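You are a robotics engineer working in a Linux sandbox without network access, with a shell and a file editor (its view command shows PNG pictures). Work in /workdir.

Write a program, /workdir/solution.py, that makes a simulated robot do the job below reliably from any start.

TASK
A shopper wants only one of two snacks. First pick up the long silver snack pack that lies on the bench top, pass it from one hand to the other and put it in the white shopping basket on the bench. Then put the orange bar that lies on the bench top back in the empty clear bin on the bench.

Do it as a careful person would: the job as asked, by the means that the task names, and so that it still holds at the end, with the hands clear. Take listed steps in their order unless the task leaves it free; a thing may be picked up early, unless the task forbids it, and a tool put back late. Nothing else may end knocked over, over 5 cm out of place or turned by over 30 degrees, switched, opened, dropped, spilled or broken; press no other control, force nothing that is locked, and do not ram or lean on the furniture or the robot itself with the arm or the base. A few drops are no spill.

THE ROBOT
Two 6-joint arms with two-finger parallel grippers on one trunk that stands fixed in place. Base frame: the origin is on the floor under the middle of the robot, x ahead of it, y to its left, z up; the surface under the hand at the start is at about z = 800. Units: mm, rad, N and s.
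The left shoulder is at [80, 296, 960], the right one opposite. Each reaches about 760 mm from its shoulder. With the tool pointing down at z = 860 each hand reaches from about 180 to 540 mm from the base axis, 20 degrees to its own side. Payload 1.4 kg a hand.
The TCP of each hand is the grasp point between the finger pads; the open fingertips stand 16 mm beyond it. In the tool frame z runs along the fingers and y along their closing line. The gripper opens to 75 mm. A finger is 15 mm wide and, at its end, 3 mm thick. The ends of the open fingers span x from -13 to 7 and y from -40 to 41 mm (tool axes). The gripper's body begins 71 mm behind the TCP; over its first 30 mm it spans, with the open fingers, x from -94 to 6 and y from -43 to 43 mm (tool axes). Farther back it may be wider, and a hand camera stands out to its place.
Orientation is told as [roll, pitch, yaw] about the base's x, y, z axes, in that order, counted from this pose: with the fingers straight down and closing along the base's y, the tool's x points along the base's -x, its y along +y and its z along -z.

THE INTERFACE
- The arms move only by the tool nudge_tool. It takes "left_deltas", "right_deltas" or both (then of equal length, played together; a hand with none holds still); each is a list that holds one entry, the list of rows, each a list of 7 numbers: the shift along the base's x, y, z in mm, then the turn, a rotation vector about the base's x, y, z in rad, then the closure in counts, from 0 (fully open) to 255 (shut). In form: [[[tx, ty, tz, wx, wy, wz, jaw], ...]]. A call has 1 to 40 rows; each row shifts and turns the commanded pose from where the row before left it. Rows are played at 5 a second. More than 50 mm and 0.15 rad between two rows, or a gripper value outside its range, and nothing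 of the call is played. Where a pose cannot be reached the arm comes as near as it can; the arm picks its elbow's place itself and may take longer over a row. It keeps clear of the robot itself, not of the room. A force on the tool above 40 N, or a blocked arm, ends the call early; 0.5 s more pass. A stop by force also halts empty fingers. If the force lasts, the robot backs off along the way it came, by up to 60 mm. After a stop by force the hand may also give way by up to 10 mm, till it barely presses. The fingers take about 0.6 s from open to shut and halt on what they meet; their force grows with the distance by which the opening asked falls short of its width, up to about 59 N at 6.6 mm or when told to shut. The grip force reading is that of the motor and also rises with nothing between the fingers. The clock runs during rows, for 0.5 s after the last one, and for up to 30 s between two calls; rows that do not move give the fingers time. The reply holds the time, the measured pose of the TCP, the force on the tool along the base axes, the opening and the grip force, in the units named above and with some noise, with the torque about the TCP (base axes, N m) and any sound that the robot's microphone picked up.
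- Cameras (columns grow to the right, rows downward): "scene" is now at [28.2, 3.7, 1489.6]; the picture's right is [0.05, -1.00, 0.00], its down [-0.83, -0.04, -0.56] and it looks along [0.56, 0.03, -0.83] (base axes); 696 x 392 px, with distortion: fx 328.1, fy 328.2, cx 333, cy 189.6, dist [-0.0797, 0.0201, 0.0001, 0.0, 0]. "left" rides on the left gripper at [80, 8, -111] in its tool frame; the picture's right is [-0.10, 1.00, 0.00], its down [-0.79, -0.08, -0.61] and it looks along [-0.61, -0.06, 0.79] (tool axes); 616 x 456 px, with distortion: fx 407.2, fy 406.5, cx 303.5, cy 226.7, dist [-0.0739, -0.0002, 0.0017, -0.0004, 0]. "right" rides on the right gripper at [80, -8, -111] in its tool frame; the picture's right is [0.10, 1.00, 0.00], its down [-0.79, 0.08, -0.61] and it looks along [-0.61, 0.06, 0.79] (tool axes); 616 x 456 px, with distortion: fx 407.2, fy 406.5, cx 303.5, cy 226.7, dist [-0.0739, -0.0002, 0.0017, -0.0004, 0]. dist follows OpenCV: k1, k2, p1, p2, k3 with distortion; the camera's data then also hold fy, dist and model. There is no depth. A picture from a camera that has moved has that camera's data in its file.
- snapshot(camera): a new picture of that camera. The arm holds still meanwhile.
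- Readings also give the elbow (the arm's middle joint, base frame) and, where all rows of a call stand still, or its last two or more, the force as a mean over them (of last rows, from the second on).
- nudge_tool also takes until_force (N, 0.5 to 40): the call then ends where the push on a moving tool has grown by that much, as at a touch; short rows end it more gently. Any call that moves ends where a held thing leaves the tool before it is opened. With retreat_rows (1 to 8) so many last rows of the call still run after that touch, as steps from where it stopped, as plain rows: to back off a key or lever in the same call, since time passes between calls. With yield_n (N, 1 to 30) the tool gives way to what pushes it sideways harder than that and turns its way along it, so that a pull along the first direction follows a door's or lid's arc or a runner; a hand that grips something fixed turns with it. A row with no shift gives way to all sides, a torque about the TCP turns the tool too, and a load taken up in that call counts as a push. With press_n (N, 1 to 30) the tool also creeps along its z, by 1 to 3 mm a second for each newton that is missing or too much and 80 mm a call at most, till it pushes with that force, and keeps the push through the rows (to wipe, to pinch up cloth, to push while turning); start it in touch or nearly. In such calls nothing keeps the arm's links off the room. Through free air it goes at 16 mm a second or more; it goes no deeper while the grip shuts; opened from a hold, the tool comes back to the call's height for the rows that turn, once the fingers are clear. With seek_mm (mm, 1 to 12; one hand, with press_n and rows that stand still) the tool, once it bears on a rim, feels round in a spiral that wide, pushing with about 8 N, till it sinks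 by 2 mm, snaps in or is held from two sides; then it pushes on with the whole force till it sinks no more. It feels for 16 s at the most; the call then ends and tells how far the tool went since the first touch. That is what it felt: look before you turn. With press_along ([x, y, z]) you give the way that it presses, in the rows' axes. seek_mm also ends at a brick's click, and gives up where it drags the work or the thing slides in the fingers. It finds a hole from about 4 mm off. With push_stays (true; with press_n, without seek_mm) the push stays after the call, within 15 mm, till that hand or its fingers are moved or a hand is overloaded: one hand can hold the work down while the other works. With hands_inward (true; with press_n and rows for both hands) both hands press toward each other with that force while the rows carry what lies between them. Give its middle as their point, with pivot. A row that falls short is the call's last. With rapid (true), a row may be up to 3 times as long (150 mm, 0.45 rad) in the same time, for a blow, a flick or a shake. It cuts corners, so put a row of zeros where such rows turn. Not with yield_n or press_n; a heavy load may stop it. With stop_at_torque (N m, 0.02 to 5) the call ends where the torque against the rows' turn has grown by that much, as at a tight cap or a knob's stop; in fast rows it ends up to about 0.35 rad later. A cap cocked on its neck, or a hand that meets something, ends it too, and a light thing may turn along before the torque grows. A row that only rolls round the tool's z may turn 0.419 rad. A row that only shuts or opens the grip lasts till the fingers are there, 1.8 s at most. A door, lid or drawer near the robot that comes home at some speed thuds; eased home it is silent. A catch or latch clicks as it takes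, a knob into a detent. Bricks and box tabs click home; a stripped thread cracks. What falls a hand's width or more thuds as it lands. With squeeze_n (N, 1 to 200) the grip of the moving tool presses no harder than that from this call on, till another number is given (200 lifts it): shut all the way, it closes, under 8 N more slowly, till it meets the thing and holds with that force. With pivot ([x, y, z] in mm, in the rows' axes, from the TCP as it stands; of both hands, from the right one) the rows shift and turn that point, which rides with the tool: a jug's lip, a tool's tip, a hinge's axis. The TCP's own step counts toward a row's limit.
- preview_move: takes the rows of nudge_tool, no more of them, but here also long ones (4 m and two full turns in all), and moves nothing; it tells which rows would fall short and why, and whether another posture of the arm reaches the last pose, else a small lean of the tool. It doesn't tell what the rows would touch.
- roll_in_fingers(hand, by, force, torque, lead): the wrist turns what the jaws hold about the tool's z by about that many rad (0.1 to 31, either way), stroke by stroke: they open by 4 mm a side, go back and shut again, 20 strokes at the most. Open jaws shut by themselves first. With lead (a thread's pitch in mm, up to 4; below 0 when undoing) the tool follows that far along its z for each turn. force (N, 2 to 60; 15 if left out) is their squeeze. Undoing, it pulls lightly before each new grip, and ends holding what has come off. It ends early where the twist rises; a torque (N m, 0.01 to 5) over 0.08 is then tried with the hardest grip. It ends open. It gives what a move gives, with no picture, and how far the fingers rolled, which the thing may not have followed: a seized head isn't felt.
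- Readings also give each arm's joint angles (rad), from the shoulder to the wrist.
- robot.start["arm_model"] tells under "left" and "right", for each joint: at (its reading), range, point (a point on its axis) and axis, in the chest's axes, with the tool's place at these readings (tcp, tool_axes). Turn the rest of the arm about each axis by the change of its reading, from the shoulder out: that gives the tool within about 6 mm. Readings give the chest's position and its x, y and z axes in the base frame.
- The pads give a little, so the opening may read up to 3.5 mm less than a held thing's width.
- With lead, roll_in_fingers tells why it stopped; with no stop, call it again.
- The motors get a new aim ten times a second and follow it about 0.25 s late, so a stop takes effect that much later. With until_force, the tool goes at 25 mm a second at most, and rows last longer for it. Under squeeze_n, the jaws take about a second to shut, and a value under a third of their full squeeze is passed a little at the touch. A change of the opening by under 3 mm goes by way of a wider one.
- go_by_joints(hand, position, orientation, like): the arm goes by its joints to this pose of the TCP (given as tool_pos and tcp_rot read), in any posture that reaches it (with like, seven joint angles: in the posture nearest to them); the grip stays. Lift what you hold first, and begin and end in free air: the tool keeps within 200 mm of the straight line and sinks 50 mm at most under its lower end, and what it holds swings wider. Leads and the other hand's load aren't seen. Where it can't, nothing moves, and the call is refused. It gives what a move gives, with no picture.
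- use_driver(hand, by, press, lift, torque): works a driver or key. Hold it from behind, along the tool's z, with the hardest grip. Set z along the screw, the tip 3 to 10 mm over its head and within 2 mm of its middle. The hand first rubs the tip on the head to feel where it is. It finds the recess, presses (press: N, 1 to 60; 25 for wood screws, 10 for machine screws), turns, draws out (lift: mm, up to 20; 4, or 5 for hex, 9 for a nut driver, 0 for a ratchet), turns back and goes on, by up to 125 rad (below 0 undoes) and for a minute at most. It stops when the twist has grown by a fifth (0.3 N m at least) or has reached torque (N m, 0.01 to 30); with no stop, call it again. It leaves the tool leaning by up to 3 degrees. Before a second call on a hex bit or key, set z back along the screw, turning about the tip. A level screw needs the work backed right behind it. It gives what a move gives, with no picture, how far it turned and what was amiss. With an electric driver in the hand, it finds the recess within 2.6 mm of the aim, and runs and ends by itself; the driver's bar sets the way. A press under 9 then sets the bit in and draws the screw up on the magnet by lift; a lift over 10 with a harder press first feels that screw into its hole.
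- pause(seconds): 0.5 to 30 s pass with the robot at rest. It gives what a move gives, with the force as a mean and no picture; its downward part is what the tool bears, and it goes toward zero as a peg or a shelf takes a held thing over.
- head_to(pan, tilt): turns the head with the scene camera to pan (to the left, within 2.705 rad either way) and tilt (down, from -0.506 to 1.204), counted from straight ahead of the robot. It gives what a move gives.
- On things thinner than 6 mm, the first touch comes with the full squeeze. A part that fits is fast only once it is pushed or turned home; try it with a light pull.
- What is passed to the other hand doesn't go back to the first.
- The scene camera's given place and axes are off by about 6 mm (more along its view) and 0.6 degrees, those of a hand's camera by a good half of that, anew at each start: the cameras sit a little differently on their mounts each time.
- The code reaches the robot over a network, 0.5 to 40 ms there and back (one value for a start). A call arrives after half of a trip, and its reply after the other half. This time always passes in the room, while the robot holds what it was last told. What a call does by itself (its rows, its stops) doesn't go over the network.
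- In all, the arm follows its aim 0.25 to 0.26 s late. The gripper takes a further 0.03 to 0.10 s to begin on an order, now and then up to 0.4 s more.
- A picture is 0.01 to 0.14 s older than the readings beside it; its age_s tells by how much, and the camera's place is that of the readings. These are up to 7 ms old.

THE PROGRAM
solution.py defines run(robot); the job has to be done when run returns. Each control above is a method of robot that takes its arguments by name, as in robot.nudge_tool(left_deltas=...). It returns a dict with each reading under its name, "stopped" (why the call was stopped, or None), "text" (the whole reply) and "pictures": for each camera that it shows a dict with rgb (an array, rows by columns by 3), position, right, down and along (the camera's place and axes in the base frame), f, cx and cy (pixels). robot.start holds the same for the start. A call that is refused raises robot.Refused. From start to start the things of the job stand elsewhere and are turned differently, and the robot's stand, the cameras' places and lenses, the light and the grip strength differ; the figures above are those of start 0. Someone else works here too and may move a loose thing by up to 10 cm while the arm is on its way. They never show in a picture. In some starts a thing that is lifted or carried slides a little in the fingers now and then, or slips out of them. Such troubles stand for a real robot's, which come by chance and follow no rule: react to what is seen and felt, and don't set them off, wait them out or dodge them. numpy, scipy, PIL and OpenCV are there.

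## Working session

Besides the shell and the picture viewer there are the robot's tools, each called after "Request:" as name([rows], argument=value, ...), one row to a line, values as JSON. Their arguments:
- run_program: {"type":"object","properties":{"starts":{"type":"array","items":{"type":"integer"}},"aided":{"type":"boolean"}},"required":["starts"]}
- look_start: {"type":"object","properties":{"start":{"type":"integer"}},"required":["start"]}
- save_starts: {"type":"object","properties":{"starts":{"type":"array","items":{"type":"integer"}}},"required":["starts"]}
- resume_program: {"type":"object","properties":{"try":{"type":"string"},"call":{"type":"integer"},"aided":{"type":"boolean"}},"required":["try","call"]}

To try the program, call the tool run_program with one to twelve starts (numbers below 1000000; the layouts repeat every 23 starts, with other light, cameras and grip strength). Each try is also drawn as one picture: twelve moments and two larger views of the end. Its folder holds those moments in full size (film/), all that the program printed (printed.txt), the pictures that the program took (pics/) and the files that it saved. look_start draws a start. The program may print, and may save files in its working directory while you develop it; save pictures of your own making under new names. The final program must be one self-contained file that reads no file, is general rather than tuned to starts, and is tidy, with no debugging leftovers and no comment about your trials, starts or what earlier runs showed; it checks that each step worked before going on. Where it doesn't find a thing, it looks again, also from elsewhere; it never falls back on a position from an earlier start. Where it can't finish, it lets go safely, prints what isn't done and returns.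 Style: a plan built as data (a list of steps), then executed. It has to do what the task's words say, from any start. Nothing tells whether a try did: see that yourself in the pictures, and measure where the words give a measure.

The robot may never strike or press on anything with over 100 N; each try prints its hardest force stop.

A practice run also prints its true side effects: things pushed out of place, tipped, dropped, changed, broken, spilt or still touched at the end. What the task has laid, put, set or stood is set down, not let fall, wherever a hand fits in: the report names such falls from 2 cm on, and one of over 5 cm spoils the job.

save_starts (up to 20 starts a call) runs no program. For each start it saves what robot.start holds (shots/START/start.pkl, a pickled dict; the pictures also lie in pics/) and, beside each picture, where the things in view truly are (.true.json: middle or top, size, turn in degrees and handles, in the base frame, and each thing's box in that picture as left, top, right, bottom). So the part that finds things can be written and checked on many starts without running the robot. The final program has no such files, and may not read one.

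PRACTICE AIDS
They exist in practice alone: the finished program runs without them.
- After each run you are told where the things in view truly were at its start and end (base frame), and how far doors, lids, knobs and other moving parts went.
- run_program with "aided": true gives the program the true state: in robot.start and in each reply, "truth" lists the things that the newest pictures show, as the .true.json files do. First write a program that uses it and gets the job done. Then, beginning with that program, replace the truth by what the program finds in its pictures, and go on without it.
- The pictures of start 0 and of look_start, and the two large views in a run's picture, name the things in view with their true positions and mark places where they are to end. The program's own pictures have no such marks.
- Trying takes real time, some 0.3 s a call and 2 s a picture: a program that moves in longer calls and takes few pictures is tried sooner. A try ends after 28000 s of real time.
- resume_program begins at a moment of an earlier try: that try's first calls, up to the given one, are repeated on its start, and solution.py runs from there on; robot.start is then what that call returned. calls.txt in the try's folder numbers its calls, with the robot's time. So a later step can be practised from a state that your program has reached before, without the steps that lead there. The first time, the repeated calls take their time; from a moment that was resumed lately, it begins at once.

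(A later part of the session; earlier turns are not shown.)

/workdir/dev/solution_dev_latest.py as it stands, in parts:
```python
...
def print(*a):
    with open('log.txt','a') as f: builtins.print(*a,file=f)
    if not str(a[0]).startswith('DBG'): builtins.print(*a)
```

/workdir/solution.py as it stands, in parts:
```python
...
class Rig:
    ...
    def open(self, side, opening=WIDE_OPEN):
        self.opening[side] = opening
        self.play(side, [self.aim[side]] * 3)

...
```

```bash
cd /workdir && sed -n 830,1210p solution.py; python -m pyflakes solution.py; grep -n "TRUTH\|truth\|debug\|DBG\|open(\|imwrite\|np.save" solution.py
```

```text
        self.opening[side] = 0.0
        before = np.inf
        for _ in range(4):
            self.play(side, [self.aim[side]] * 2, squeeze_n=force)
            if before - self.gap(side) < 1:
                break
            before = self.gap(side)
        return self.gap(side)

    def look(self, camera):
        return View(self.call("snapshot", camera=camera)["pictures"][camera])

    def look_round(self, pan, tilt):
        if np.abs(np.subtract(self.reading["head pan, tilt"], (pan, tilt))).max() > 0.02:
            self.call("head_to", pan=pan, tilt=tilt)
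            self.call("pause", seconds=0.5)
        view = self.look("scene")
        view.pose = compose(view.pose, self.head_mount)
        return view


# ---------------------------------------------------------------- the job

HEAD_POSES = [(0.0, 0.9), (0.5, 0.9), (0.0, 1.18), (-0.5, 0.9), (0.0, 0.6)]
FINDERS = {"basket": find_basket, "bin": find_bin}
MARGINS = {"basket": 25, "bin": 18}
RELEASE = 22.0
Load = namedtuple("Load", "snack pose width")


def other(side):
    return "left" if side == "right" else "right"


class Job:
    """What is known of the bench, and the steps. A step that finds its work done returns at once."""

    def __init__(self, robot):
        self.rig = Rig(robot)
        self.tubs, self.margins = {}, dict(MARGINS)
        self.loads = {side: None for side in SIDES}
        self.stowed = set()
        self.picked_at = None
        self.offers = []  # The postures in which the pack has been offered so far.
        self.basket_home = None  # Set only while the basket is drawn out of its place.

    # ---- moving about

    def holds(self, side):
        load = self.loads[side]
        if load and self.rig.gap(side) < 6:
            print(f"The {load.snack.name} has slipped out of the {side} hand.")
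            self.loads[side] = None
        return self.loads[side] is not None

    def space(self, side):
        q, load = self.rig.posture(other(side)), self.loads[other(side)]
        others = rods(other(side), q)
        if load:
            ends = np.outer((-0.5, 0.5), (load.snack.size[0], 0, 0))
            others.append((*placed(compose(tool_pose(other(side), q), load.pose), ends), 25))
        return Space(side, self.tubs.values(), others)

    def travel(self, side, goal):
        load = self.loads[side]
        hand = hand_beads(load.width if load else self.rig.opening[side])
        if load:
            hand = np.vstack([hand, np.c_[placed(load.pose, load.snack.beads[:, :3]), load.snack.beads[:, 3]]])
        way = self.space(side).route(self.rig.posture(side), np.clip(goal, LOW, HIGH), hand)
        self.rig.follow(side, way, 20 if load else 30)

    def park(self, *sides):
        for side in sides:
            rest = resting_posture(self.space(side))
            if np.abs(rest - self.rig.posture(side)).max() > 0.1:
                self.travel(side, rest)
                if length(self.rig.lag(side)) > 10:
                    self.rig.take_bearings(side)

    # ---- looking

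    def search(self, finder, *arguments):
        """Look with the head in one direction after another until the finder succeeds."""
        for head in HEAD_POSES:
            found = finder(self.rig.look_round(*head), *arguments)
            if found:
                return found
        return None

    def update(self, name):
        tub = self.search(FINDERS[name])
        if not tub:
            raise Setback(f"the {name} is not to be seen")
        self.tubs[name] = tub
        return tub

    def glance(self, *names):
        """Take note if someone has moved these tubs; one that an arm hides is taken to stand where it stood."""
        view = self.rig.look_round(*HEAD_POSES[0])
        for name in names:
            tub, seen = self.tubs[name], FINDERS[name](view)
            far, angle = tub.offset(seen) if seen else (0, 0)
            if (far > 10 or abs(angle) > 0.05) and far < 150:
                self.tubs[name] = tub.moved(seen.at - tub.at, angle)

    def check_load(self, side):
        """See how the snack sits in the hand now."""
        if not self.holds(side):
            raise Setback(f"the {side} hand is empty")
        load, view = self.loads[side], self.rig.look(side)
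        tool = compose(view.pose, self.rig.tool_in_view[side])
        closing = np.abs(load.pose[1][1])
        spread = np.r_[8 - 6 * closing, 0.04 + 0.1 * closing]
        seen = fit_snack(view, load.snack, compose(tool, load.pose), spread, held=True)
        if seen:
            self.loads[side] = load._replace(pose=compose(inverse(tool), seen))
        return self.loads[side].pose

    def locate(self, side, snack, name):
        """Where the snack lies on the bench top; None if it lies in its tub already."""
        self.park(side, other(side))
        self.glance(*FINDERS)
        lying, tub = self.search(find_snack, snack), self.tubs[name]
        if lying:
            return lying if tub.inside(lying[0]) < 0 else None
        if not self.finds_in(snack, name):
            raise Setback(f"the {snack.name} is not to be seen")
        return None

    def finds_in(self, snack, name):
        """Whether the head, or else the nearer hand's camera from above, sees the snack in the tub."""
        tub = self.tubs[name]
        side = min(SIDES, key=lambda hand: length(root(hand) - tub.at))
        if self.search(lies_in, snack, tub):
            return True
        self.travel(side, choose_peep(self.space(side), tub))
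        found = lies_in(self.rig.look(side), snack, tub)
        self.park(side)
        return found

    # ---- parts of steps

    def approach(self, side, snack, lying, grasp):
        """Come down over a snack under the hand camera's eye; tell where the grasp is."""
        rig, height = self.rig, LOOK_HEIGHT
        point, axes = compose(lying, grasp)
        self.travel(side, posture(side, (point + UP * height, axes)))
        for _ in range(6):
            seen = fit_snack(rig.look(side), snack, lying, np.array([14, 14, 6, 0.04, 0.04, 0.1]))
            if not seen:
                break
            lying = seen[0], turn(2, np.arctan2(seen[1][1, 0], seen[1][0, 0]))
            point, axes = compose(lying, grasp)
            off = length((point - rig.pose(side)[0])[:2]) + 40 * length(rotvec(axes @ rig.pose(side)[1].T))
            point[:2] -= 0.7 * rig.lag(side)[:2]
            if height < LOOK_HEIGHT and off < 12:
                return point, axes
            height = LOOK_HEIGHT / 2 if off < 30 else LOOK_HEIGHT
            rig.glide(side, (point + UP * height, axes))
        raise Setback(f"the {snack.name} is no longer where it was")

    def take(self, pack):
        """Bring the left fingers round the offered pack under their camera's eye and shut them; tell the width held."""
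        rig, astride = self.rig, False
        for _ in range(5):
            seen = fit_snack(rig.look("left"), PACK, pack, np.array([10, 8, 12, 0.06, 0.08, 0.06]))
            if not seen:
                break
            pack, grip = seen, compose(seen, TAKE)
            off = compose(inverse(rig.pose("left")), grip)[0]
            close, astride = astride and length(off) < 15, abs(off[1]) < 15
            rig.settle("left", grip if astride else shifted(grip, TAKE_APPROACH))
            if close:
                if 10 < rig.shut("left") < 30:
                    return rig.gap("left")
                break
        raise Setback("the left hand did not get hold of the pack")

    def slide_basket(self, goal, attempt):
        """Pinch the rim with the left hand, slide the basket, and see where it has got to."""
        rig, basket = self.rig, self.tubs["basket"]
        first, last = choose_rim_grip(self.space("left"), basket, goal, attempt)
        rig.open("left")
        self.travel("left", posture("left", shifted(first, RIM_APPROACH)))
        try:
            rig.glide("left", first)
            if rig.shut("left", 40) > 6:
                way = last[0] - first[0]
                rig.glide("left", (last[0] + 10 * way / max(length(way), 10), last[1]), 10)
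                rig.glide("left", last)
        finally:
            if 6 < rig.gap("left") < 40:
                self.tubs["basket"] = basket.moved(rig.pose("left")[0] - first[0])
            rig.open("left")
            rig.glide("left", shifted(rig.aim["left"], RIM_APPROACH))
        self.park("left")

    def bring_basket(self, goal):
        for attempt in range(4):
            far, angle = self.update("basket").offset(goal)
            if far < 22 and abs(angle) < 0.25:
                return
            self.slide_basket(goal, attempt)
        raise Setback("the basket does not follow the hand")

    def set_down(self, side, q):
        """Lower the load until it bears, near the given posture, and let go; tell whether it did bear."""
        rig = self.rig
        self.travel(side, raised(side, q, 50))
        rig.follow(side, [raised(side, q, 16)], 6)
        bears = rig.lower(side, [tool_pose(side, raised(side, q, h)) for h in range(12, -57, -4)])
        bears = bears and "leant" not in rig.reading["text"] and (rig.pose(side)[0] - tool_pose(side, q)[0])[2] < 30
        if bears:
            load, self.loads[side] = self.loads[side], None
            rig.follow(side, [raised(side, rig.posture(side), 6)])
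            rig.open(side, min(load.width + RELEASE, WIDE_OPEN))
        rig.follow(side, [raised(side, q, 80)], 10)
        return bears

    # ---- the steps

    def survey(self):
        self.update("basket")
        self.park("right", "left")
        views = [self.rig.look_round(*head) for head in reversed(HEAD_POSES)]
        self.rig.head_mount = compose(self.rig.head_mount, head_mount(views))
        for name in FINDERS:
            self.update(name)

    def pick(self, side, snack, name, backs):
        if any(self.holds(hand) for hand in SIDES) or snack in self.stowed:
            return
        rig, lying = self.rig, self.locate(side, snack, name)
        if not lying:
            self.stowed.add(snack)
            return
        self.picked_at = lying[0]
        grasp = choose_grasp(self.space(side), lying, backs)
        if lying[1][:, 0] @ grasp[1][:, 0] > 0:
            lying = lying[0], lying[1] @ turn(2, np.pi)
        grasp = compose(inverse(lying), grasp)
        rig.open(side)
        point, axes = self.approach(side, snack, lying, grasp)
        rig.glide(side, (point + UP * 12, axes), 6)
        rig.lower(side, [(point + UP * h, axes) for h in range(8, -45, -4)])
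        rig.glide(side, (rig.aim[side][0] + UP * 12, axes))
        width = rig.shut(side)
        if width > 0.7 * snack.size[2]:
            self.loads[side] = Load(snack, inverse(grasp), width)
        else:
            rig.open(side)
        rig.glide(side, (point + UP * LOOK_HEIGHT, axes))
        self.check_load(side)

    def draw_basket(self):
        if self.holds("left") or PACK in self.stowed:
            return
        self.park("left")
        basket = self.update("basket")
        near = choose_draw(basket, inverse(TAKE), PACK.size[2] + RELEASE, self.margins["basket"])
        if basket.offset(near)[0]:
            self.travel("right", choose_meeting([near, *self.tubs.values()], self.check_load("right"), self.picked_at, self.offers))
            self.basket_home = self.basket_home or basket
            self.bring_basket(near)

    def hand_over(self):
        if self.holds("left") or PACK in self.stowed:
            return
        rig = self.rig
        self.park("left")
        rig.open("left")
        self.offers.append(choose_meeting(self.tubs.values(), self.check_load("right"), self.picked_at, self.offers))
        self.travel("right", self.offers[-1])
        pack = compose(rig.pose("right"), self.check_load("right"))
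        self.travel("left", posture("left", shifted(compose(pack, TAKE), TAKE_APPROACH)))
        try:
            width = self.take(pack)
        except Setback:
            rig.open("left")
            rig.glide("left", shifted(rig.aim["left"], TAKE_APPROACH))
            raise
        self.loads = {"left": Load(PACK, inverse(TAKE), width), "right": None}
        rig.open("right")
        rig.glide("right", shifted(rig.aim["right"], GIVE_WAY))

    def lay(self, side, snack, name):
        if snack in self.stowed:
            return
        self.park(other(side))
        self.glance(name)
        held, tub = self.check_load(side), self.tubs[name]
        gap, above = self.loads[side].width + RELEASE, max(tub.heights) + 70
        q, _ = choose_lay(self.space(side), tub, snack, held, gap, self.margins[name])
        self.travel(side, raised(side, q, above))
        # On the way the snack may have slid in the fingers, and someone may have moved the tub.
        self.glance(name)
        held, tub = self.check_load(side), self.tubs[name]
        q, _ = choose_lay(self.space(side), tub, snack, held, gap, self.margins[name])
        if not self.set_down(side, q):
            self.margins[name] += 8
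            raise Setback(f"the {snack.name} did not reach the floor of the {name}")
        left_there = lies_in(self.rig.look(side), snack, tub)
        self.travel(side, raised(side, q, above))
        self.park(side)
        if not (left_there or self.finds_in(snack, name)):
            raise Setback(f"the {snack.name} is not to be seen in the {name}")
        self.stowed.add(snack)

    def return_basket(self):
        if self.basket_home:
            self.park("left")
            self.bring_basket(self.basket_home)
            self.basket_home = None

    def put_aside(self, side):
        """Lay what the hand still holds on the bench top, where it was picked up."""
        if self.holds(side):
            load, patch = self.loads[side], Patch(*self.picked_at[:2], 0)
            if not self.set_down(side, choose_lay(self.space(side), patch, load.snack, load.pose, WIDE_OPEN, 15)[0]):
                raise Setback(f"the {load.snack.name} did not reach the bench top")

    def withdraw(self):
        self.park("right", "left")


# ---------------------------------------------------------------- the plan

# `retreats` tells how many steps to go back after the step's first, second, ... setback.
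Step = namedtuple("Step", "aim action arguments retreats")

PLAN = [
    Step("find the basket and the bin", Job.survey, (), (0, 0)),
    Step("pick up the silver pack", Job.pick, ("right", PACK, "basket", (35, 25, 45)), (0, 0, 0, 0, 0)),
    Step("bring the basket within reach", Job.draw_basket, (), (1, 1, 1)),
    Step("pass the pack to the left hand", Job.hand_over, (), (2, 2, 2, 2)),
    Step("have the pack in the left hand", Job.pick, ("left", PACK, "basket", (0, 25, 50, -25, -50)), (0, 0, 3, 0, 3)),
    Step("put the pack in the basket", Job.lay, ("left", PACK, "basket"), (1, 1, 1, 1)),
    Step("have the basket in its place", Job.return_basket, (), (0, 0)),
    Step("pick up the orange bar", Job.pick, ("right", BAR, "bin", (27, 10, -10, -25)), (0, 0, 0, 0, 0)),
    Step("put the bar in the bin", Job.lay, ("right", BAR, "bin"), (1, 1, 1, 1)),
    Step("take the hands clear", Job.withdraw, (), (0, 0)),
]

WIND_UP = [
    Step("empty the right hand", Job.put_aside, ("right",), (0,)),
    Step("empty the left hand", Job.put_aside, ("left",), (0,)),
    Step("have the basket in its place", Job.return_basket, (), ()),
    Step("take the hands clear", Job.withdraw, (), (0,)),
]


def execute(job, plan):
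    """Carry out a plan; return the steps that are left undone."""
    retreats, at = [list(step.retreats) for step in plan], 0
    while at < len(plan):
        step = plan[at]
        try:
            step.action(job, *step.arguments)
            at += 1
        except Setback as setback:
            print(f"Setback on the way to {step.aim}: {setback}.")
            if not retreats[at]:
                break
            at -= retreats[at].pop(0)
    return plan[at:]


def run(robot):
    job = Job(robot)
    undone = execute(job, PLAN)
    if not undone:
        print("Done: the silver pack is in the basket and the orange bar in the bin.")
        return
    wound_up = {step.aim: not execute(job, [step]) for step in WIND_UP}
    aims = dict.fromkeys([step.aim for step in undone] + list(wound_up))
    print("Not done:", "; ".join(aim for aim in aims if not wound_up.get(aim)))
824:    def open(self, side, opening=WIDE_OPEN):
1012:        rig.open("left")
1023:            rig.open("left")
1045:            rig.open(side, min(load.width + RELEASE, WIDE_OPEN))
1071:        rig.open(side)
1080:            rig.open(side)
1100:        rig.open("left")
1108:            rig.open("left")
1112:        rig.open("right")
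python3.13: No module named pyflakes
```

```bash
cd /workdir && python - <<'E'
import ast,re,collections
s=open('solution.py').read()
t=ast.parse(s)
loads=collections.Counter()
for n in ast.walk(t):
    if isinstance(n,ast.Name) and isinstance(n.ctx,ast.Load): loads[n.id]+=1
    if isinstance(n,ast.Attribute) and isinstance(n.ctx,ast.Load): loads[n.attr]+=1
for n in ast.walk(t):
    if isinstance(n,(ast.FunctionDef,ast.ClassDef)) and not loads[n.name]: print('unused def',n.name)
    if isinstance(n,ast.Attribute) and isinstance(n.ctx,ast.Store) and not loads[n.attr]: print('unused attr',n.attr)
for n in t.body:
    if isinstance(n,ast.Assign):
        for x in ast.walk(n):
            if isinstance(x,ast.Name) and isinstance(x.ctx,ast.Store) and not loads[x.id]: print('unused global',x.id)
for f in ast.walk(t):
    if isinstance(f,ast.FunctionDef):
        st={x.id for x in ast.walk(f) if isinstance(x,ast.Name) and isinstance(x.ctx,ast.Store)}|{a.arg for a in f.args.args}
        ld={x.id for x in ast.walk(f) if isinstance(x,ast.Name) and isinstance(x.ctx,ast.Load)}
        for v in st-ld-{'_','self'}: print('unused local',f.name,v)
print(max(len(l) for l in s.splitlines()), sum(len(l)>130 for l in s.splitlines()))
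print([l.strip() for l in s.splitlines() if '#' in l and '-----' not in l])
E
```

```text
unused def __init__
unused def __init__
unused def __init__
unused def __init__
unused def __init__
unused def __init__
132 2
['# A posture is [yaw, shoulder, elbow, wrist pitch, wrist swing, roll], signed alike for both arms.', "# Its bounds lie inside the joints' ends and keep the elbow bent: on a straight arm, friction reads as a large force.", "# The robot's shape, as beads [x, y, z, radius] in the frames of its links.", 'low, high = np.percentile((blue - red)[lit], (20, 40))  # The floor and the shelves are bluish, so take the warmer greys.', '# Speckles vary in every direction, edges and slats in one only.', 'if held:  # Where a held snack should be but does not show, that is more often glare than a slide.', "# The arm loses its bearing where the wrist comes over the shoulder's upright axis.", "# The taking hand's pose in the pack's frame. It comes from the side and shuts on the flat faces of the free end.", 'shelf = np.abs(tool[1][:, 2, 1])  # The lower finger must be steep enough to shed the snack.', 'self.offers = []  # The postures in which the pack has been offered so far.', 'self.basket_home = None  # Set only while the basket is drawn out of its place.', '# ---- moving about', '# ---- looking', '# ---- parts of steps', '# ---- the steps', '# On the way the snack may have slid in the fingers, and someone may have moved the tub.', "# `retreats` tells how many steps to go back after the step's first, second, ... setback."]
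```

Request:
run_program(starts=[207,208,209,210,211,212,213,214,215,216,217,218])

```text
start 207: the program ran to its end; ended at 239 s after 149 calls; force stops 0; side effects: none; picture: runs/025_start207/film.png
truly, at the start (base frame, mm): dried fish pack middle [360.0, 0.0, 810.0], turned -90.0 degrees; bench shopping basket middle [598.0, 367.0, 935.0], turned 132.0 degrees; crisp bar middle [360.0, -220.0, 814.0], turned -90.0 degrees; rose cake bin middle [742.0, -163.0, 862.0], turned 76.0 degrees; calculator middle [350.0, -500.0, 810.0], turned -90.0 degrees; bags key middle [592.0, -468.0, 880.0], slid to -0.0 (shut 0.0, open 3.0); crackers key middle [592.0, -517.0, 880.0], slid to -0.0 (shut 0.0, open 3.0); right basket handle middle [459.0, 524.0, 1077.0], turned to -0.0 degrees (shut 0.0, open 120.0); second bench drawer middle [490.0, 204.0, 564.0], slid to 0.0 (shut 0.0, open 455.0); price scale middle [761.0, -590.0, 992.0], turned -90.0 degrees
truly, at the end (base frame, mm): dried fish pack middle [586.0, 429.0, 829.0], turned -112.0 degrees; bench shopping basket middle [597.0, 356.0, 935.0], turned 128.0 degrees; crisp bar middle [692.0, -201.0, 818.0], turned -178.0 degrees; rose cake bin middle [742.0, -163.0, 862.0], turned 76.0 degrees; calculator middle [350.0, -500.0, 810.0], turned -90.0 degrees; right basket handle middle [468.0, 521.0, 1077.0], turned to -0.0 degrees (shut 0.0, open 120.0); bars key middle [592.0, -418.0, 880.0], slid to -0.0 (shut 0.0, open 3.0); bags key middle [592.0, -468.0, 880.0], slid to -0.0 (shut 0.0, open 3.0); crackers key middle [592.0, -517.0, 880.0], slid to -0.0 (shut 0.0, open 3.0); tare key middle [592.0, -567.0, 880.0], slid to -0.0 (shut 0.0, open 3.0); print key middle [592.0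, -616.0, 880.0], slid to -0.0 (shut 0.0, open 3.0); right carton flap middle [435.0, 745.0, 1214.0], turned to 12.0 degrees (shut 0.0, open 270.0)
truly, parts that move: bags key slides from 0 (shut) to 3 (open) mm: -0 at the start, -0 to -0 on the way, -0 at the end; crackers key slides from 0 (shut) to 3 (open) mm: -0 at the start, -0 to -0 on the way, -0 at the end; right basket handle turns from 0 (shut) to 120 (open) degrees: -0 at the start, -0 to -0 on the way, -0 at the end; second bench drawer slides from 0 (shut) to 455 (open) mm: 0 at the start, 0 to 0 on the way, 0 at the end; right carton flap turns from 0 (shut) to 270 (open) degrees: 12 at the start, 12 to 12 on the way, 12 at the end; bars key slides from 0 (shut) to 3 (open) mm: -0 at the start, -0 to -0 on the way, -0 at the end; tare key slides from 0 (shut) to 3 (open) mm: -0 at the start, -0 to -0 on the way, -0 at the end; print key slides from 0 (shut) to 3 (open) mm: -0 at the start, -0 to -0 on the way, -0 at the end
Done: the silver pack is in the basket and the orange bar in the bin.

start 208: the program ran to its end; ended at 245 s after 149 calls; force stops 0; side effects: none; picture: runs/025_start208/film.png
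truly, at the start (base frame, mm): dried fish pack middle [410.0, -50.0, 810.0], turned -90.0 degrees; bench shopping basket middle [774.0, 279.0, 935.0], turned 34.0 degrees; crisp bar middle [410.0, -270.0, 814.0], turned -90.0 degrees; rose cake bin middle [771.0, -215.0, 862.0], turned -104.0 degrees; calculator middle [400.0, -550.0, 810.0], turned -90.0 degrees; left basket handle middle [601.0, 161.0, 1077.0], turned to -0.0 degrees (shut 0.0, open 120.0); second bench drawer middle [540.0, 154.0, 564.0], slid to 0.0 (shut 0.0, open 455.0)
truly, at the end (base frame, mm): dried fish pack middle [719.0, 234.0, 829.0], turned 72.0 degrees; bench shopping basket middle [773.0, 298.0, 935.0], turned 37.0 degrees; crisp bar middle [725.0, -241.0, 818.0], turned -12.0 degrees; rose cake bin middle [771.0, -215.0, 862.0], turned -104.0 degrees; calculator middle [400.0, -550.0, 810.0], turned -90.0 degrees; bars key middle [642.0, -468.0, 880.0], slid to -0.0 (shut 0.0, open 3.0); left basket handle middle [605.0, 174.0, 1077.0], turned to -0.0 degrees (shut 0.0, open 120.0); bags key middle [642.0, -518.0, 880.0], slid to -0.0 (shut 0.0, open 3.0); right carton flap middle [485.0, 695.0, 1214.0], turned to 12.0 degrees (shut 0.0, open 270.0); crackers key middle [642.0, -567.0, 880.0], slid to -0.0 (shut 0.0, open 3.0)
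truly, parts that move: left basket handle turns from 0 (shut) to 120 (open) degrees: -0 at the start, -0 to -0 on the way, -0 at the end; second bench drawer slides from 0 (shut) to 455 (open) mm: 0 at the start, 0 to 0 on the way, 0 at the end; right carton flap turns from 0 (shut) to 270 (open) degrees: 12 at the start, 12 to 12 on the way, 12 at the end; bars key slides from 0 (shut) to 3 (open) mm: -0 at the start, -0 to -0 on the way, -0 at the end; bags key slides from 0 (shut) to 3 (open) mm: -0 at the start, -0 to -0 on the way, -0 at the end; crackers key slides from 0 (shut) to 3 (open) mm: -0 at the start, -0 to -0 on the way, -0 at the end; right basket handle turns from 0 (shut) to 120 (open) degrees: -0 at the start, -0 to -0 on the way, -0 at the end; third bench drawer slides from 0 (shut) to 455 (open) mm: 0 at the start, 0 to 0 on the way, 0 at the end
Done: the silver pack is in the basket and the orange bar in the bin.

start 209: the program ran to its end; ended at 241 s after 151 calls; force stops 0; side effects: none; picture: runs/025_start209/film.png
truly, at the start (base frame, mm): dried fish pack middle [360.0, 0.0, 810.0], turned -90.0 degrees; bench shopping basket middle [704.0, 382.0, 935.0], turned -84.0 degrees; crisp bar middle [360.0, -220.0, 814.0], turned -90.0 degrees; rose cake bin middle [669.0, -170.0, 862.0], turned -90.0 degrees; calculator middle [350.0, -500.0, 810.0], turned -90.0 degrees; bags key middle [592.0, -468.0, 880.0], slid to -0.0 (shut 0.0, open 3.0); crackers key middle [592.0, -517.0, 880.0], slid to -0.0 (shut 0.0, open 3.0); second bench drawer middle [490.0, 204.0, 564.0], slid to 0.0 (shut 0.0, open 455.0); price scale middle [761.0, -590.0, 992.0], turned -90.0 degrees
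truly, at the end (base frame, mm): dried fish pack middle [712.0, 411.0, 829.0], turned -126.0 degrees; bench shopping basket middle [701.0, 363.0, 935.0], turned -90.0 degrees; crisp bar middle [656.0, -113.0, 818.0], turned -38.0 degrees; rose cake bin middle [669.0, -170.0, 862.0], turned -90.0 degrees; calculator middle [350.0, -500.0, 810.0], turned -90.0 degrees; bars key middle [592.0, -418.0, 880.0], slid to -0.0 (shut 0.0, open 3.0); bags key middle [592.0, -468.0, 880.0], slid to -0.0 (shut 0.0, open 3.0); crackers key middle [592.0, -517.0, 880.0], slid to -0.0 (shut 0.0, open 3.0); tare key middle [592.0, -567.0, 880.0], slid to -0.0 (shut 0.0, open 3.0); print key middle [592.0, -616.0, 880.0], slid to -0.0 (shut 0.0, open 3.0); right carton flap middle [435.0, 745.0, 1214.0], turned to 12.0 degrees (shut 0.0, open 270.0)
truly, parts that move: bags key slides from 0 (shut) to 3 (open) mm: -0 at the start, -0 to -0 on the way, -0 at the end; crackers key slides from 0 (shut) to 3 (open) mm: -0 at the start, -0 to -0 on the way, -0 at the end; second bench drawer slides from 0 (shut) to 455 (open) mm: 0 at the start, 0 to 0 on the way, 0 at the end; right carton flap turns from 0 (shut) to 270 (open) degrees: 12 at the start, 12 to 12 on the way, 12 at the end; bars key slides from 0 (shut) to 3 (open) mm: -0 at the start, -0 to -0 on the way, -0 at the end; tare key slides from 0 (shut) to 3 (open) mm: -0 at the start, -0 to -0 on the way, -0 at the end; print key slides from 0 (shut) to 3 (open) mm: -0 at the start, -0 to -0 on the way, -0 at the end; left basket handle turns from 0 (shut) to 120 (open) degrees: -0 at the start, -0 to -0 on the way, -0 at the end
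Done: the silver pack is in the basket and the orange bar in the bin.

start 210: the program ran to its end; ended at 241 s after 152 calls; force stops 0; side effects: none; picture: runs/025_start210/film.png
truly, at the start (base frame, mm): dried fish pack middle [360.0, 0.0, 810.0], turned -90.0 degrees; bench shopping basket middle [726.0, 315.0, 935.0], turned 0.0 degrees; crisp bar middle [360.0, -220.0, 814.0], turned -90.0 degrees; rose cake bin middle [688.0, -169.0, 862.0], turned -92.0 degrees; calculator middle [350.0, -500.0, 810.0], turned -90.0 degrees; bags key middle [592.0, -468.0, 880.0], slid to -0.0 (shut 0.0, open 3.0); left basket handle middle [517.0, 316.0, 1077.0], turned to -0.0 degrees (shut 0.0, open 120.0); second bench drawer middle [490.0, 204.0, 564.0], slid to 0.0 (shut 0.0, open 455.0); price scale middle [761.0, -590.0, 992.0], turned -90.0 degrees
truly, at the end (base frame, mm): dried fish pack middle [659.0, 355.0, 829.0], turned -58.0 degrees; bench shopping basket middle [725.0, 321.0, 935.0], turned 1.0 degrees; crisp bar middle [621.0, -189.0, 818.0], turned -89.0 degrees; rose cake bin middle [688.0, -169.0, 862.0], turned -92.0 degrees; calculator middle [350.0, -500.0, 810.0], turned -90.0 degrees; left basket handle middle [515.0, 318.0, 1077.0], turned to -0.0 degrees (shut 0.0, open 120.0); bars key middle [592.0, -418.0, 880.0], slid to -0.0 (shut 0.0, open 3.0); bags key middle [592.0, -468.0, 880.0], slid to -0.0 (shut 0.0, open 3.0); crackers key middle [592.0, -517.0, 880.0], slid to -0.0 (shut 0.0, open 3.0); tare key middle [592.0, -567.0, 880.0], slid to -0.0 (shut 0.0, open 3.0); print key middle [592.0, -616.0, 880.0], slid to -0.0 (shut 0.0, open 3.0); right carton flap middle [435.0, 745.0, 1214.0],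 turned to 12.0 degrees (shut 0.0, open 270.0)
truly, parts that move: bags key slides from 0 (shut) to 3 (open) mm: -0 at the start, -0 to -0 on the way, -0 at the end; left basket handle turns from 0 (shut) to 120 (open) degrees: -0 at the start, -0 to 0.2 on the way, -0 at the end; second bench drawer slides from 0 (shut) to 455 (open) mm: 0 at the start, 0 to 0 on the way, 0 at the end; right carton flap turns from 0 (shut) to 270 (open) degrees: 12 at the start, 12 to 12 on the way, 12 at the end; bars key slides from 0 (shut) to 3 (open) mm: -0 at the start, -0 to -0 on the way, -0 at the end; crackers key slides from 0 (shut) to 3 (open) mm: -0 at the start, -0 to -0 on the way, -0 at the end; tare key slides from 0 (shut) to 3 (open) mm: -0 at the start, -0 to -0 on the way, -0 at the end; print key slides from 0 (shut) to 3 (open) mm: -0 at the start, -0 to -0 on the way, -0 at the end
Done: the silver pack is in the basket and the orange bar in the bin.

start 211: the program ran to its end; ended at 246 s after 156 calls; force stops 0; side effects: none; picture: runs/025_start211/film.png
truly, at the start (base frame, mm): dried fish pack middle [410.0, -100.0, 810.0], turned -90.0 degrees; bench shopping basket middle [732.0, 163.0, 935.0], turned -179.0 degrees; crisp bar middle [410.0, -320.0, 814.0], turned -90.0 degrees; rose cake bin middle [725.0, -283.0, 862.0], turned 100.0 degrees; calculator middle [400.0, -600.0, 810.0], turned -90.0 degrees; right basket handle middle [523.0, 159.0, 1077.0], turned to -0.0 degrees (shut 0.0, open 120.0); bars key middle [642.0, -518.0, 880.0], slid to -0.0 (shut 0.0, open 3.0); bags key middle [642.0, -568.0, 880.0], slid to -0.0 (shut 0.0, open 3.0); second bench drawer middle [540.0, 104.0, 564.0], slid to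 0.0 (shut 0.0, open 455.0)
truly, at the end (base frame, mm): dried fish pack middle [648.0, 157.0, 829.0], turned 5.0 degrees; bench shopping basket middle [730.0, 160.0, 935.0], turned -180.0 degrees; crisp bar middle [677.0, -251.0, 818.0], turned -13.0 degrees; rose cake bin middle [725.0, -283.0, 862.0], turned 100.0 degrees; calculator middle [400.0, -600.0, 810.0], turned -90.0 degrees; right basket handle middle [521.0, 158.0, 1077.0], turned to -0.0 degrees (shut 0.0, open 120.0); right carton flap middle [485.0, 645.0, 1214.0], turned to 12.0 degrees (shut 0.0, open 270.0); bars key middle [642.0, -518.0, 880.0], slid to -0.0 (shut 0.0, open 3.0); bags key middle [642.0, -568.0, 880.0], slid to -0.0 (shut 0.0, open 3.0)
truly, parts that move: right basket handle turns from 0 (shut) to 120 (open) degrees: -0 at the start, -0 to 0.3 on the way, -0 at the end; bars key slides from 0 (shut) to 3 (open) mm: -0 at the start, -0 to -0 on the way, -0 at the end; bags key slides from 0 (shut) to 3 (open) mm: -0 at the start, -0 to -0 on the way, -0 at the end; second bench drawer slides from 0 (shut) to 455 (open) mm: 0 at the start, 0 to 0 on the way, 0 at the end; right carton flap turns from 0 (shut) to 270 (open) degrees: 12 at the start, 12 to 12 on the way, 12 at the end; left basket handle turns from 0 (shut) to 120 (open) degrees: -0 at the start, -0 to -0 on the way, -0 at the end; third bench drawer slides from 0 (shut) to 455 (open) mm: 0 at the start, 0 to 0 on the way, 0 at the end; crackers key slides from 0 (shut) to 3 (open) mm: -0 at the start, -0 to -0 on the way, -0 at the end
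Done: the silver pack is in the basket and the orange bar in the bin.

start 212: the program ran to its end; ended at 232 s after 154 calls; force stops 0; side effects: none; picture: runs/025_start212/film.png
truly, at the start (base frame, mm): dried fish pack middle [410.0, -50.0, 810.0], turned -90.0 degrees; bench shopping basket middle [698.0, 272.0, 935.0], turned 150.0 degrees; crisp bar middle [410.0, -270.0, 814.0], turned -90.0 degrees; rose cake bin middle [723.0, -231.0, 862.0], turned -105.0 degrees; calculator middle [400.0, -550.0, 810.0], turned -90.0 degrees; right basket handle middle [518.0, 378.0, 1077.0], turned to -0.0 degrees (shut 0.0, open 120.0)
truly, at the end (base frame, mm): dried fish pack middle [640.0, 331.0, 829.0], turned -69.0 degrees; bench shopping basket middle [697.0, 272.0, 935.0], turned 148.0 degrees; crisp bar middle [644.0, -271.0, 818.0], turned -108.0 degrees; rose cake bin middle [723.0, -231.0, 862.0], turned -105.0 degrees; right basket handle middle [519.0, 382.0, 1077.0], turned to -0.0 degrees (shut 0.0, open 120.0); calculator middle [400.0, -550.0, 810.0], turned -90.0 degrees; bars key middle [642.0, -468.0, 880.0], slid to -0.0 (shut 0.0, open 3.0); bags key middle [642.0, -518.0, 880.0], slid to -0.0 (shut 0.0, open 3.0); right carton flap middle [485.0, 695.0, 1214.0], turned to 12.0 degrees (shut 0.0, open 270.0); crackers key middle [642.0, -567.0, 880.0], slid to -0.0 (shut 0.0, open 3.0)
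truly, parts that move: right basket handle turns from 0 (shut) to 120 (open) degrees: -0 at the start, -0 to 1.4 on the way, -0 at the end; right carton flap turns from 0 (shut) to 270 (open) degrees: 12 at the start, 12 to 12 on the way, 12 at the end; bars key slides from 0 (shut) to 3 (open) mm: -0 at the start, -0 to -0 on the way, -0 at the end; bags key slides from 0 (shut) to 3 (open) mm: -0 at the start, -0 to -0 on the way, -0 at the end; crackers key slides from 0 (shut) to 3 (open) mm: -0 at the start, -0 to -0 on the way, -0 at the end; second bench drawer slides from 0 (shut) to 455 (open) mm: 0 at the start, 0 to 0 on the way, 0 at the end; left basket handle turns from 0 (shut) to 120 (open) degrees: -0 at the start, -0 to -0 on the way, -0 at the end; third bench drawer slides from 0 (shut) to 455 (open) mm: 0 at the start, 0 to 0 on the way, 0 at the end
Done: the silver pack is in the basket and the orange bar in the bin.

start 213: the program ran to its end; ended at 235 s after 151 calls; force stops 0; side effects: none; picture: runs/025_start213/film.png
truly, at the start (base frame, mm): dried fish pack middle [460.0, 0.0, 810.0], turned -90.0 degrees; bench shopping basket middle [750.0, 271.0, 935.0], turned -15.0 degrees; crisp bar middle [460.0, -220.0, 814.0], turned -90.0 degrees; rose cake bin middle [787.0, -178.0, 862.0], turned -79.0 degrees; calculator middle [450.0, -500.0, 810.0], turned -90.0 degrees; left basket handle middle [548.0, 327.0, 1077.0], turned to -0.0 degrees (shut 0.0, open 120.0); bars key middle [692.0, -418.0, 880.0], slid to -0.0 (shut 0.0, open 3.0); bags key middle [692.0, -468.0, 880.0], slid to -0.0 (shut 0.0, open 3.0); top bench drawer middle [590.0, 204.0, 686.0], slid to 0.0 (shut 0.0, open 455.0); crackers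 key middle [692.0, -517.0, 880.0], slid to -0.0 (shut 0.0, open 3.0); second bench drawer middle [590.0, 204.0, 564.0], slid to 0.0 (shut 0.0, open 455.0); left bench cupboard door middle [399.0, -405.0, 457.0], turned to 0.0 degrees (shut 0.0, open 108.0)
truly, at the end (base frame, mm): dried fish pack middle [696.0, 316.0, 829.0], turned -82.0 degrees; bench shopping basket middle [743.0, 256.0, 935.0], turned -19.0 degrees; crisp bar middle [750.0, -137.0, 818.0], turned -150.0 degrees; rose cake bin middle [787.0, -178.0, 862.0], turned -79.0 degrees; calculator middle [450.0, -500.0, 810.0], turned -90.0 degrees; left basket handle middle [545.0, 325.0, 1077.0], turned to -0.0 degrees (shut 0.0, open 120.0)
truly, parts that move: left basket handle turns from 0 (shut) to 120 (open) degrees: -0 at the start, -0 to 0.5 on the way, -0 at the end; bars key slides from 0 (shut) to 3 (open) mm: -0 at the start, -0 to -0 on the way, -0 at the end; bags key slides from 0 (shut) to 3 (open) mm: -0 at the start, -0 to -0 on the way, -0 at the end; top bench drawer slides from 0 (shut) to 455 (open) mm: 0 at the start, 0 to 0 on the way, 0 at the end; crackers key slides from 0 (shut) to 3 (open) mm: -0 at the start, -0 to -0 on the way, -0 at the end; second bench drawer slides from 0 (shut) to 455 (open) mm: 0 at the start, 0 to 0 on the way, 0 at the end; left bench cupboard door turns from 0 (shut) to 108 (open) degrees: 0 at the start, 0 to 0 on the way, 0 at the end; right basket handle turns from 0 (shut) to 120 (open) degrees: -0 at the start, -0 to -0 on the way, -0 at the end
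Done: the silver pack is in the basket and the orange bar in the bin.

start 214: the program ran to its end; ended at 252 s after 152 calls; force stops 0; side effects: none; picture: runs/025_start214/film.png
truly, at the start (base frame, mm): dried fish pack middle [460.0, -100.0, 810.0], turned -90.0 degrees; bench shopping basket middle [752.0, 233.0, 935.0], turned 69.0 degrees; crisp bar middle [460.0, -320.0, 814.0], turned -90.0 degrees; rose cake bin middle [790.0, -260.0, 862.0], turned -85.0 degrees; calculator middle [450.0, -600.0, 810.0], turned -90.0 degrees; bars key middle [692.0, -518.0, 880.0], slid to -0.0 (shut 0.0, open 3.0); second bench drawer middle [590.0, 104.0, 564.0], slid to 0.0 (shut 0.0, open 455.0); left basket handle middle [676.0, 38.0, 1077.0], turned to -0.0 degrees (shut 0.0, open 120.0)
truly, at the end (base frame, mm): dried fish pack middle [702.0, 168.0, 829.0], turned 20.0 degrees; bench shopping basket middle [755.0, 228.0, 935.0], turned 68.0 degrees; crisp bar middle [751.0, -295.0, 818.0], turned -160.0 degrees; rose cake bin middle [790.0, -260.0, 862.0], turned -85.0 degrees; calculator middle [450.0, -600.0, 810.0], turned -90.0 degrees; right carton flap middle [535.0, 645.0, 1214.0], turned to 12.0 degrees (shut 0.0, open 270.0)
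truly, parts that move: bars key slides from 0 (shut) to 3 (open) mm: -0 at the start, -0 to -0 on the way, -0 at the end; second bench drawer slides from 0 (shut) to 455 (open) mm: 0 at the start, 0 to 0 on the way, 0 at the end; left basket handle turns from 0 (shut) to 120 (open) degrees: -0 at the start, -0 to -0 on the way, -0 at the end; top bench drawer slides from 0 (shut) to 455 (open) mm: 0 at the start, 0 to 0 on the way, 0 at the end; right carton flap turns from 0 (shut) to 270 (open) degrees: 12 at the start, 12 to 12 on the way, 12 at the end; right basket handle turns from 0 (shut) to 120 (open) degrees: -0 at the start, -0 to -0 on the way, -0 at the end; bags key slides from 0 (shut) to 3 (open) mm: -0 at the start, -0 to -0 on the way, -0 at the end; third bench drawer slides from 0 (shut) to 455 (open) mm: 0 at the start, 0 to 0 on the way, 0 at the end
Done: the silver pack is in the basket and the orange bar in the bin.

start 215: the program ran to its end; ended at 236 s after 147 calls; force stops 0; side effects: none; picture: runs/025_start215/film.png
truly, at the start (base frame, mm): dried fish pack middle [410.0, -50.0, 810.0], turned -90.0 degrees; bench shopping basket middle [742.0, 296.0, 935.0], turned -28.0 degrees; crisp bar middle [410.0, -270.0, 814.0], turned -90.0 degrees; rose cake bin middle [695.0, -254.0, 862.0], turned 97.0 degrees; calculator middle [400.0, -550.0, 810.0], turned -90.0 degrees; bars key middle [642.0, -468.0, 880.0], slid to -0.0 (shut 0.0, open 3.0); left basket handle middle [557.0, 394.0, 1077.0], turned to -0.0 degrees (shut 0.0, open 120.0); second bench drawer middle [540.0, 154.0, 564.0], slid to 0.0 (shut 0.0, open 455.0)
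truly, at the end (base frame, mm): dried fish pack middle [697.0, 347.0, 829.0], turned -78.0 degrees; bench shopping basket middle [745.0, 290.0, 935.0], turned -29.0 degrees; crisp bar middle [693.0, -312.0, 818.0], turned -134.0 degrees; rose cake bin middle [695.0, -254.0, 862.0], turned 96.0 degrees; calculator middle [400.0, -550.0, 810.0], turned -90.0 degrees; left basket handle middle [561.0, 391.0, 1077.0], turned to -0.0 degrees (shut 0.0, open 120.0); bars key middle [642.0, -468.0, 880.0], slid to -0.0 (shut 0.0, open 3.0); right carton flap middle [485.0, 695.0, 1214.0], turned to 12.0 degrees (shut 0.0, open 270.0); bags key middle [642.0, -518.0, 880.0], slid to -0.0 (shut 0.0, open 3.0); crackers key middle [642.0, -567.0, 880.0], slid to -0.0 (shut 0.0, open 3.0)
truly, parts that move: bars key slides from 0 (shut) to 3 (open) mm: -0 at the start, -0 to -0 on the way, -0 at the end; left basket handle turns from 0 (shut) to 120 (open) degrees: -0 at the start, -0 to 0.4 on the way, -0 at the end; second bench drawer slides from 0 (shut) to 455 (open) mm: 0 at the start, 0 to 0 on the way, 0 at the end; right carton flap turns from 0 (shut) to 270 (open) degrees: 12 at the start, 12 to 12 on the way, 12 at the end; bags key slides from 0 (shut) to 3 (open) mm: -0 at the start, -0 to -0 on the way, -0 at the end; crackers key slides from 0 (shut) to 3 (open) mm: -0 at the start, -0 to -0 on the way, -0 at the end; right basket handle turns from 0 (shut) to 120 (open) degrees: -0 at the start, -0 to -0 on the way, -0 at the end; third bench drawer slides from 0 (shut) to 455 (open) mm: 0 at the start, 0 to 0 on the way, 0 at the end
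Done: the silver pack is in the basket and the orange bar in the bin.

start 216: the program ran to its end; ended at 239 s after 149 calls; force stops 0; side effects: none; picture: runs/025_start216/film.png
truly, at the start (base frame, mm): dried fish pack middle [410.0, -50.0, 810.0], turned -90.0 degrees; bench shopping basket middle [619.0, 293.0, 935.0], turned -73.0 degrees; crisp bar middle [410.0, -270.0, 814.0], turned -90.0 degrees; rose cake bin middle [794.0, -200.0, 862.0], turned -72.0 degrees; calculator middle [400.0, -550.0, 810.0], turned -90.0 degrees; left basket handle middle [559.0, 494.0, 1077.0], turned to -0.0 degrees (shut 0.0, open 120.0); second bench drawer middle [540.0, 154.0, 564.0], slid to 0.0 (shut 0.0, open 455.0)
truly, at the end (base frame, mm): dried fish pack middle [591.0, 339.0, 829.0], turned -50.0 degrees; bench shopping basket middle [615.0, 283.0, 935.0], turned -75.0 degrees; crisp bar middle [741.0, -176.0, 818.0], turned 6.0 degrees; rose cake bin middle [794.0, -200.0, 862.0], turned -72.0 degrees; calculator middle [400.0, -550.0, 810.0], turned -90.0 degrees; left basket handle middle [562.0, 486.0, 1077.0], turned to -0.0 degrees (shut 0.0, open 120.0); bars key middle [642.0, -468.0, 880.0], slid to -0.0 (shut 0.0, open 3.0); bags key middle [642.0, -518.0, 880.0], slid to -0.0 (shut 0.0, open 3.0); right carton flap middle [485.0, 695.0, 1214.0], turned to 12.0 degrees (shut 0.0, open 270.0); crackers key middle [642.0, -567.0, 880.0], slid to -0.0 (shut 0.0, open 3.0)
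truly, parts that move: left basket handle turns from 0 (shut) to 120 (open) degrees: -0 at the start, -0 to -0 on the way, -0 at the end; second bench drawer slides from 0 (shut) to 455 (open) mm: 0 at the start, 0 to 0 on the way, 0 at the end; right carton flap turns from 0 (shut) to 270 (open) degrees: 12 at the start, 12 to 12 on the way, 12 at the end; bars key slides from 0 (shut) to 3 (open) mm: -0 at the start, -0 to -0 on the way, -0 at the end; bags key slides from 0 (shut) to 3 (open) mm: -0 at the start, -0 to -0 on the way, -0 at the end; crackers key slides from 0 (shut) to 3 (open) mm: -0 at the start, -0 to -0 on the way, -0 at the end; right basket handle turns from 0 (shut) to 120 (open) degrees: -0 at the start, -0 to -0 on the way, -0 at the end; tare key slides from 0 (shut) to 3 (open) mm: -0 at the start, -0 to -0 on the way, -0 at the end
Done: the silver pack is in the basket and the orange bar in the bin.

start 217: the program ran to its end; ended at 230 s after 147 calls; force stops 0; side effects: none; picture: runs/025_start217/film.png
truly, at the start (base frame, mm): dried fish pack middle [410.0, -50.0, 810.0], turned -90.0 degrees; bench shopping basket middle [614.0, 266.0, 935.0], turned 168.0 degrees; crisp bar middle [410.0, -270.0, 814.0], turned -90.0 degrees; rose cake bin middle [719.0, -220.0, 862.0], turned -90.0 degrees; right basket handle middle [409.0, 308.0, 1077.0], turned to -0.0 degrees (shut 0.0, open 120.0); calculator middle [400.0, -550.0, 810.0], turned -90.0 degrees; bars key middle [642.0, -468.0, 880.0], slid to -0.0 (shut 0.0, open 3.0); right carton flap middle [485.0, 695.0, 1214.0], turned to 12.0 degrees (shut 0.0, open 270.0)
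truly, at the end (base frame, mm): dried fish pack middle [551.0, 301.0, 829.0], turned -53.0 degrees; bench shopping basket middle [612.0, 268.0, 935.0], turned 169.0 degrees; crisp bar middle [670.0, -272.0, 818.0], turned -172.0 degrees; rose cake bin middle [719.0, -220.0, 862.0], turned -90.0 degrees; right basket handle middle [407.0, 310.0, 1077.0], turned to -0.0 degrees (shut 0.0, open 120.0); calculator middle [400.0, -550.0, 810.0], turned -90.0 degrees; bars key middle [642.0, -468.0, 880.0], slid to -0.0 (shut 0.0, open 3.0); right carton flap middle [485.0, 695.0, 1214.0], turned to 12.0 degrees (shut 0.0, open 270.0); bags key middle [642.0, -518.0, 880.0], slid to -0.0 (shut 0.0, open 3.0); crackers key middle [642.0, -567.0, 880.0], slid to -0.0 (shut 0.0, open 3.0)
truly, parts that move: right basket handle turns from 0 (shut) to 120 (open) degrees: -0 at the start, -0 to 0.3 on the way, -0 at the end; bars key slides from 0 (shut) to 3 (open) mm: -0 at the start, -0 to -0 on the way, -0 at the end; right carton flap turns from 0 (shut) to 270 (open) degrees: 12 at the start, 12 to 12 on the way, 12 at the end; bags key slides from 0 (shut) to 3 (open) mm: -0 at the start, -0 to -0 on the way, -0 at the end; crackers key slides from 0 (shut) to 3 (open) mm: -0 at the start, -0 to -0 on the way, -0 at the end; second bench drawer slides from 0 (shut) to 455 (open) mm: 0 at the start, 0 to 0 on the way, 0 at the end; left basket handle turns from 0 (shut) to 120 (open) degrees: -0 at the start, -0 to -0 on the way, -0 at the end; third bench drawer slides from 0 (shut) to 455 (open) mm: 0 at the start, 0 to 0 on the way, 0 at the end
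Done: the silver pack is in the basket and the orange bar in the bin.

start 218: the program ran to its end; ended at 249 s after 156 calls; force stops 0; side effects: none; picture: runs/025_start218/film.png
truly, at the start (base frame, mm): dried fish pack middle [410.0, -100.0, 810.0], turned -90.0 degrees; bench shopping basket middle [729.0, 196.0, 935.0], turned 180.0 degrees; crisp bar middle [410.0, -320.0, 814.0], turned -90.0 degrees; rose cake bin middle [688.0, -318.0, 862.0], turned 91.0 degrees; right basket handle middle [520.0, 197.0, 1077.0], turned to -0.0 degrees (shut 0.0, open 120.0); calculator middle [400.0, -600.0, 810.0], turned -90.0 degrees; bars key middle [642.0, -518.0, 880.0], slid to -0.0 (shut 0.0, open 3.0); second bench drawer middle [540.0, 104.0, 564.0], slid to 0.0 (shut 0.0, open 455.0)
truly, at the end (base frame, mm): dried fish pack middle [666.0, 181.0, 829.0], turned 56.0 degrees; bench shopping basket middle [734.0, 214.0, 935.0], turned -177.0 degrees; crisp bar middle [676.0, -367.0, 818.0], turned -127.0 degrees; rose cake bin middle [688.0, -318.0, 862.0], turned 91.0 degrees; calculator middle [400.0, -600.0, 810.0], turned -90.0 degrees; right basket handle middle [525.0, 203.0, 1077.0], turned to -0.0 degrees (shut 0.0, open 120.0); right carton flap middle [485.0, 645.0, 1214.0], turned to 12.0 degrees (shut 0.0, open 270.0); bars key middle [642.0, -518.0, 880.0], slid to -0.0 (shut 0.0, open 3.0); bags key middle [642.0, -568.0, 880.0], slid to -0.0 (shut 0.0, open 3.0)
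truly, parts that move: right basket handle turns from 0 (shut) to 120 (open) degrees: -0 at the start, -0 to 0.1 on the way, -0 at the end; bars key slides from 0 (shut) to 3 (open) mm: -0 at the start, -0 to -0 on the way, -0 at the end; second bench drawer slides from 0 (shut) to 455 (open) mm: 0 at the start, 0 to 0 on the way, 0 at the end; right carton flap turns from 0 (shut) to 270 (open) degrees: 12 at the start, 12 to 12 on the way, 12 at the end; bags key slides from 0 (shut) to 3 (open) mm: -0 at the start, -0 to -0 on the way, -0 at the end; left basket handle turns from 0 (shut) to 120 (open) degrees: -0 at the start, -0 to -0 on the way, -0 at the end; third bench drawer slides from 0 (shut) to 455 (open) mm: 0 at the start, 0 to 0 on the way, 0 at the end; crackers key slides from 0 (shut) to 3 (open) mm: -0 at the start, -0 to -0 on the way, -0 at the end
Done: the silver pack is in the basket and the orange bar in the bin.
```

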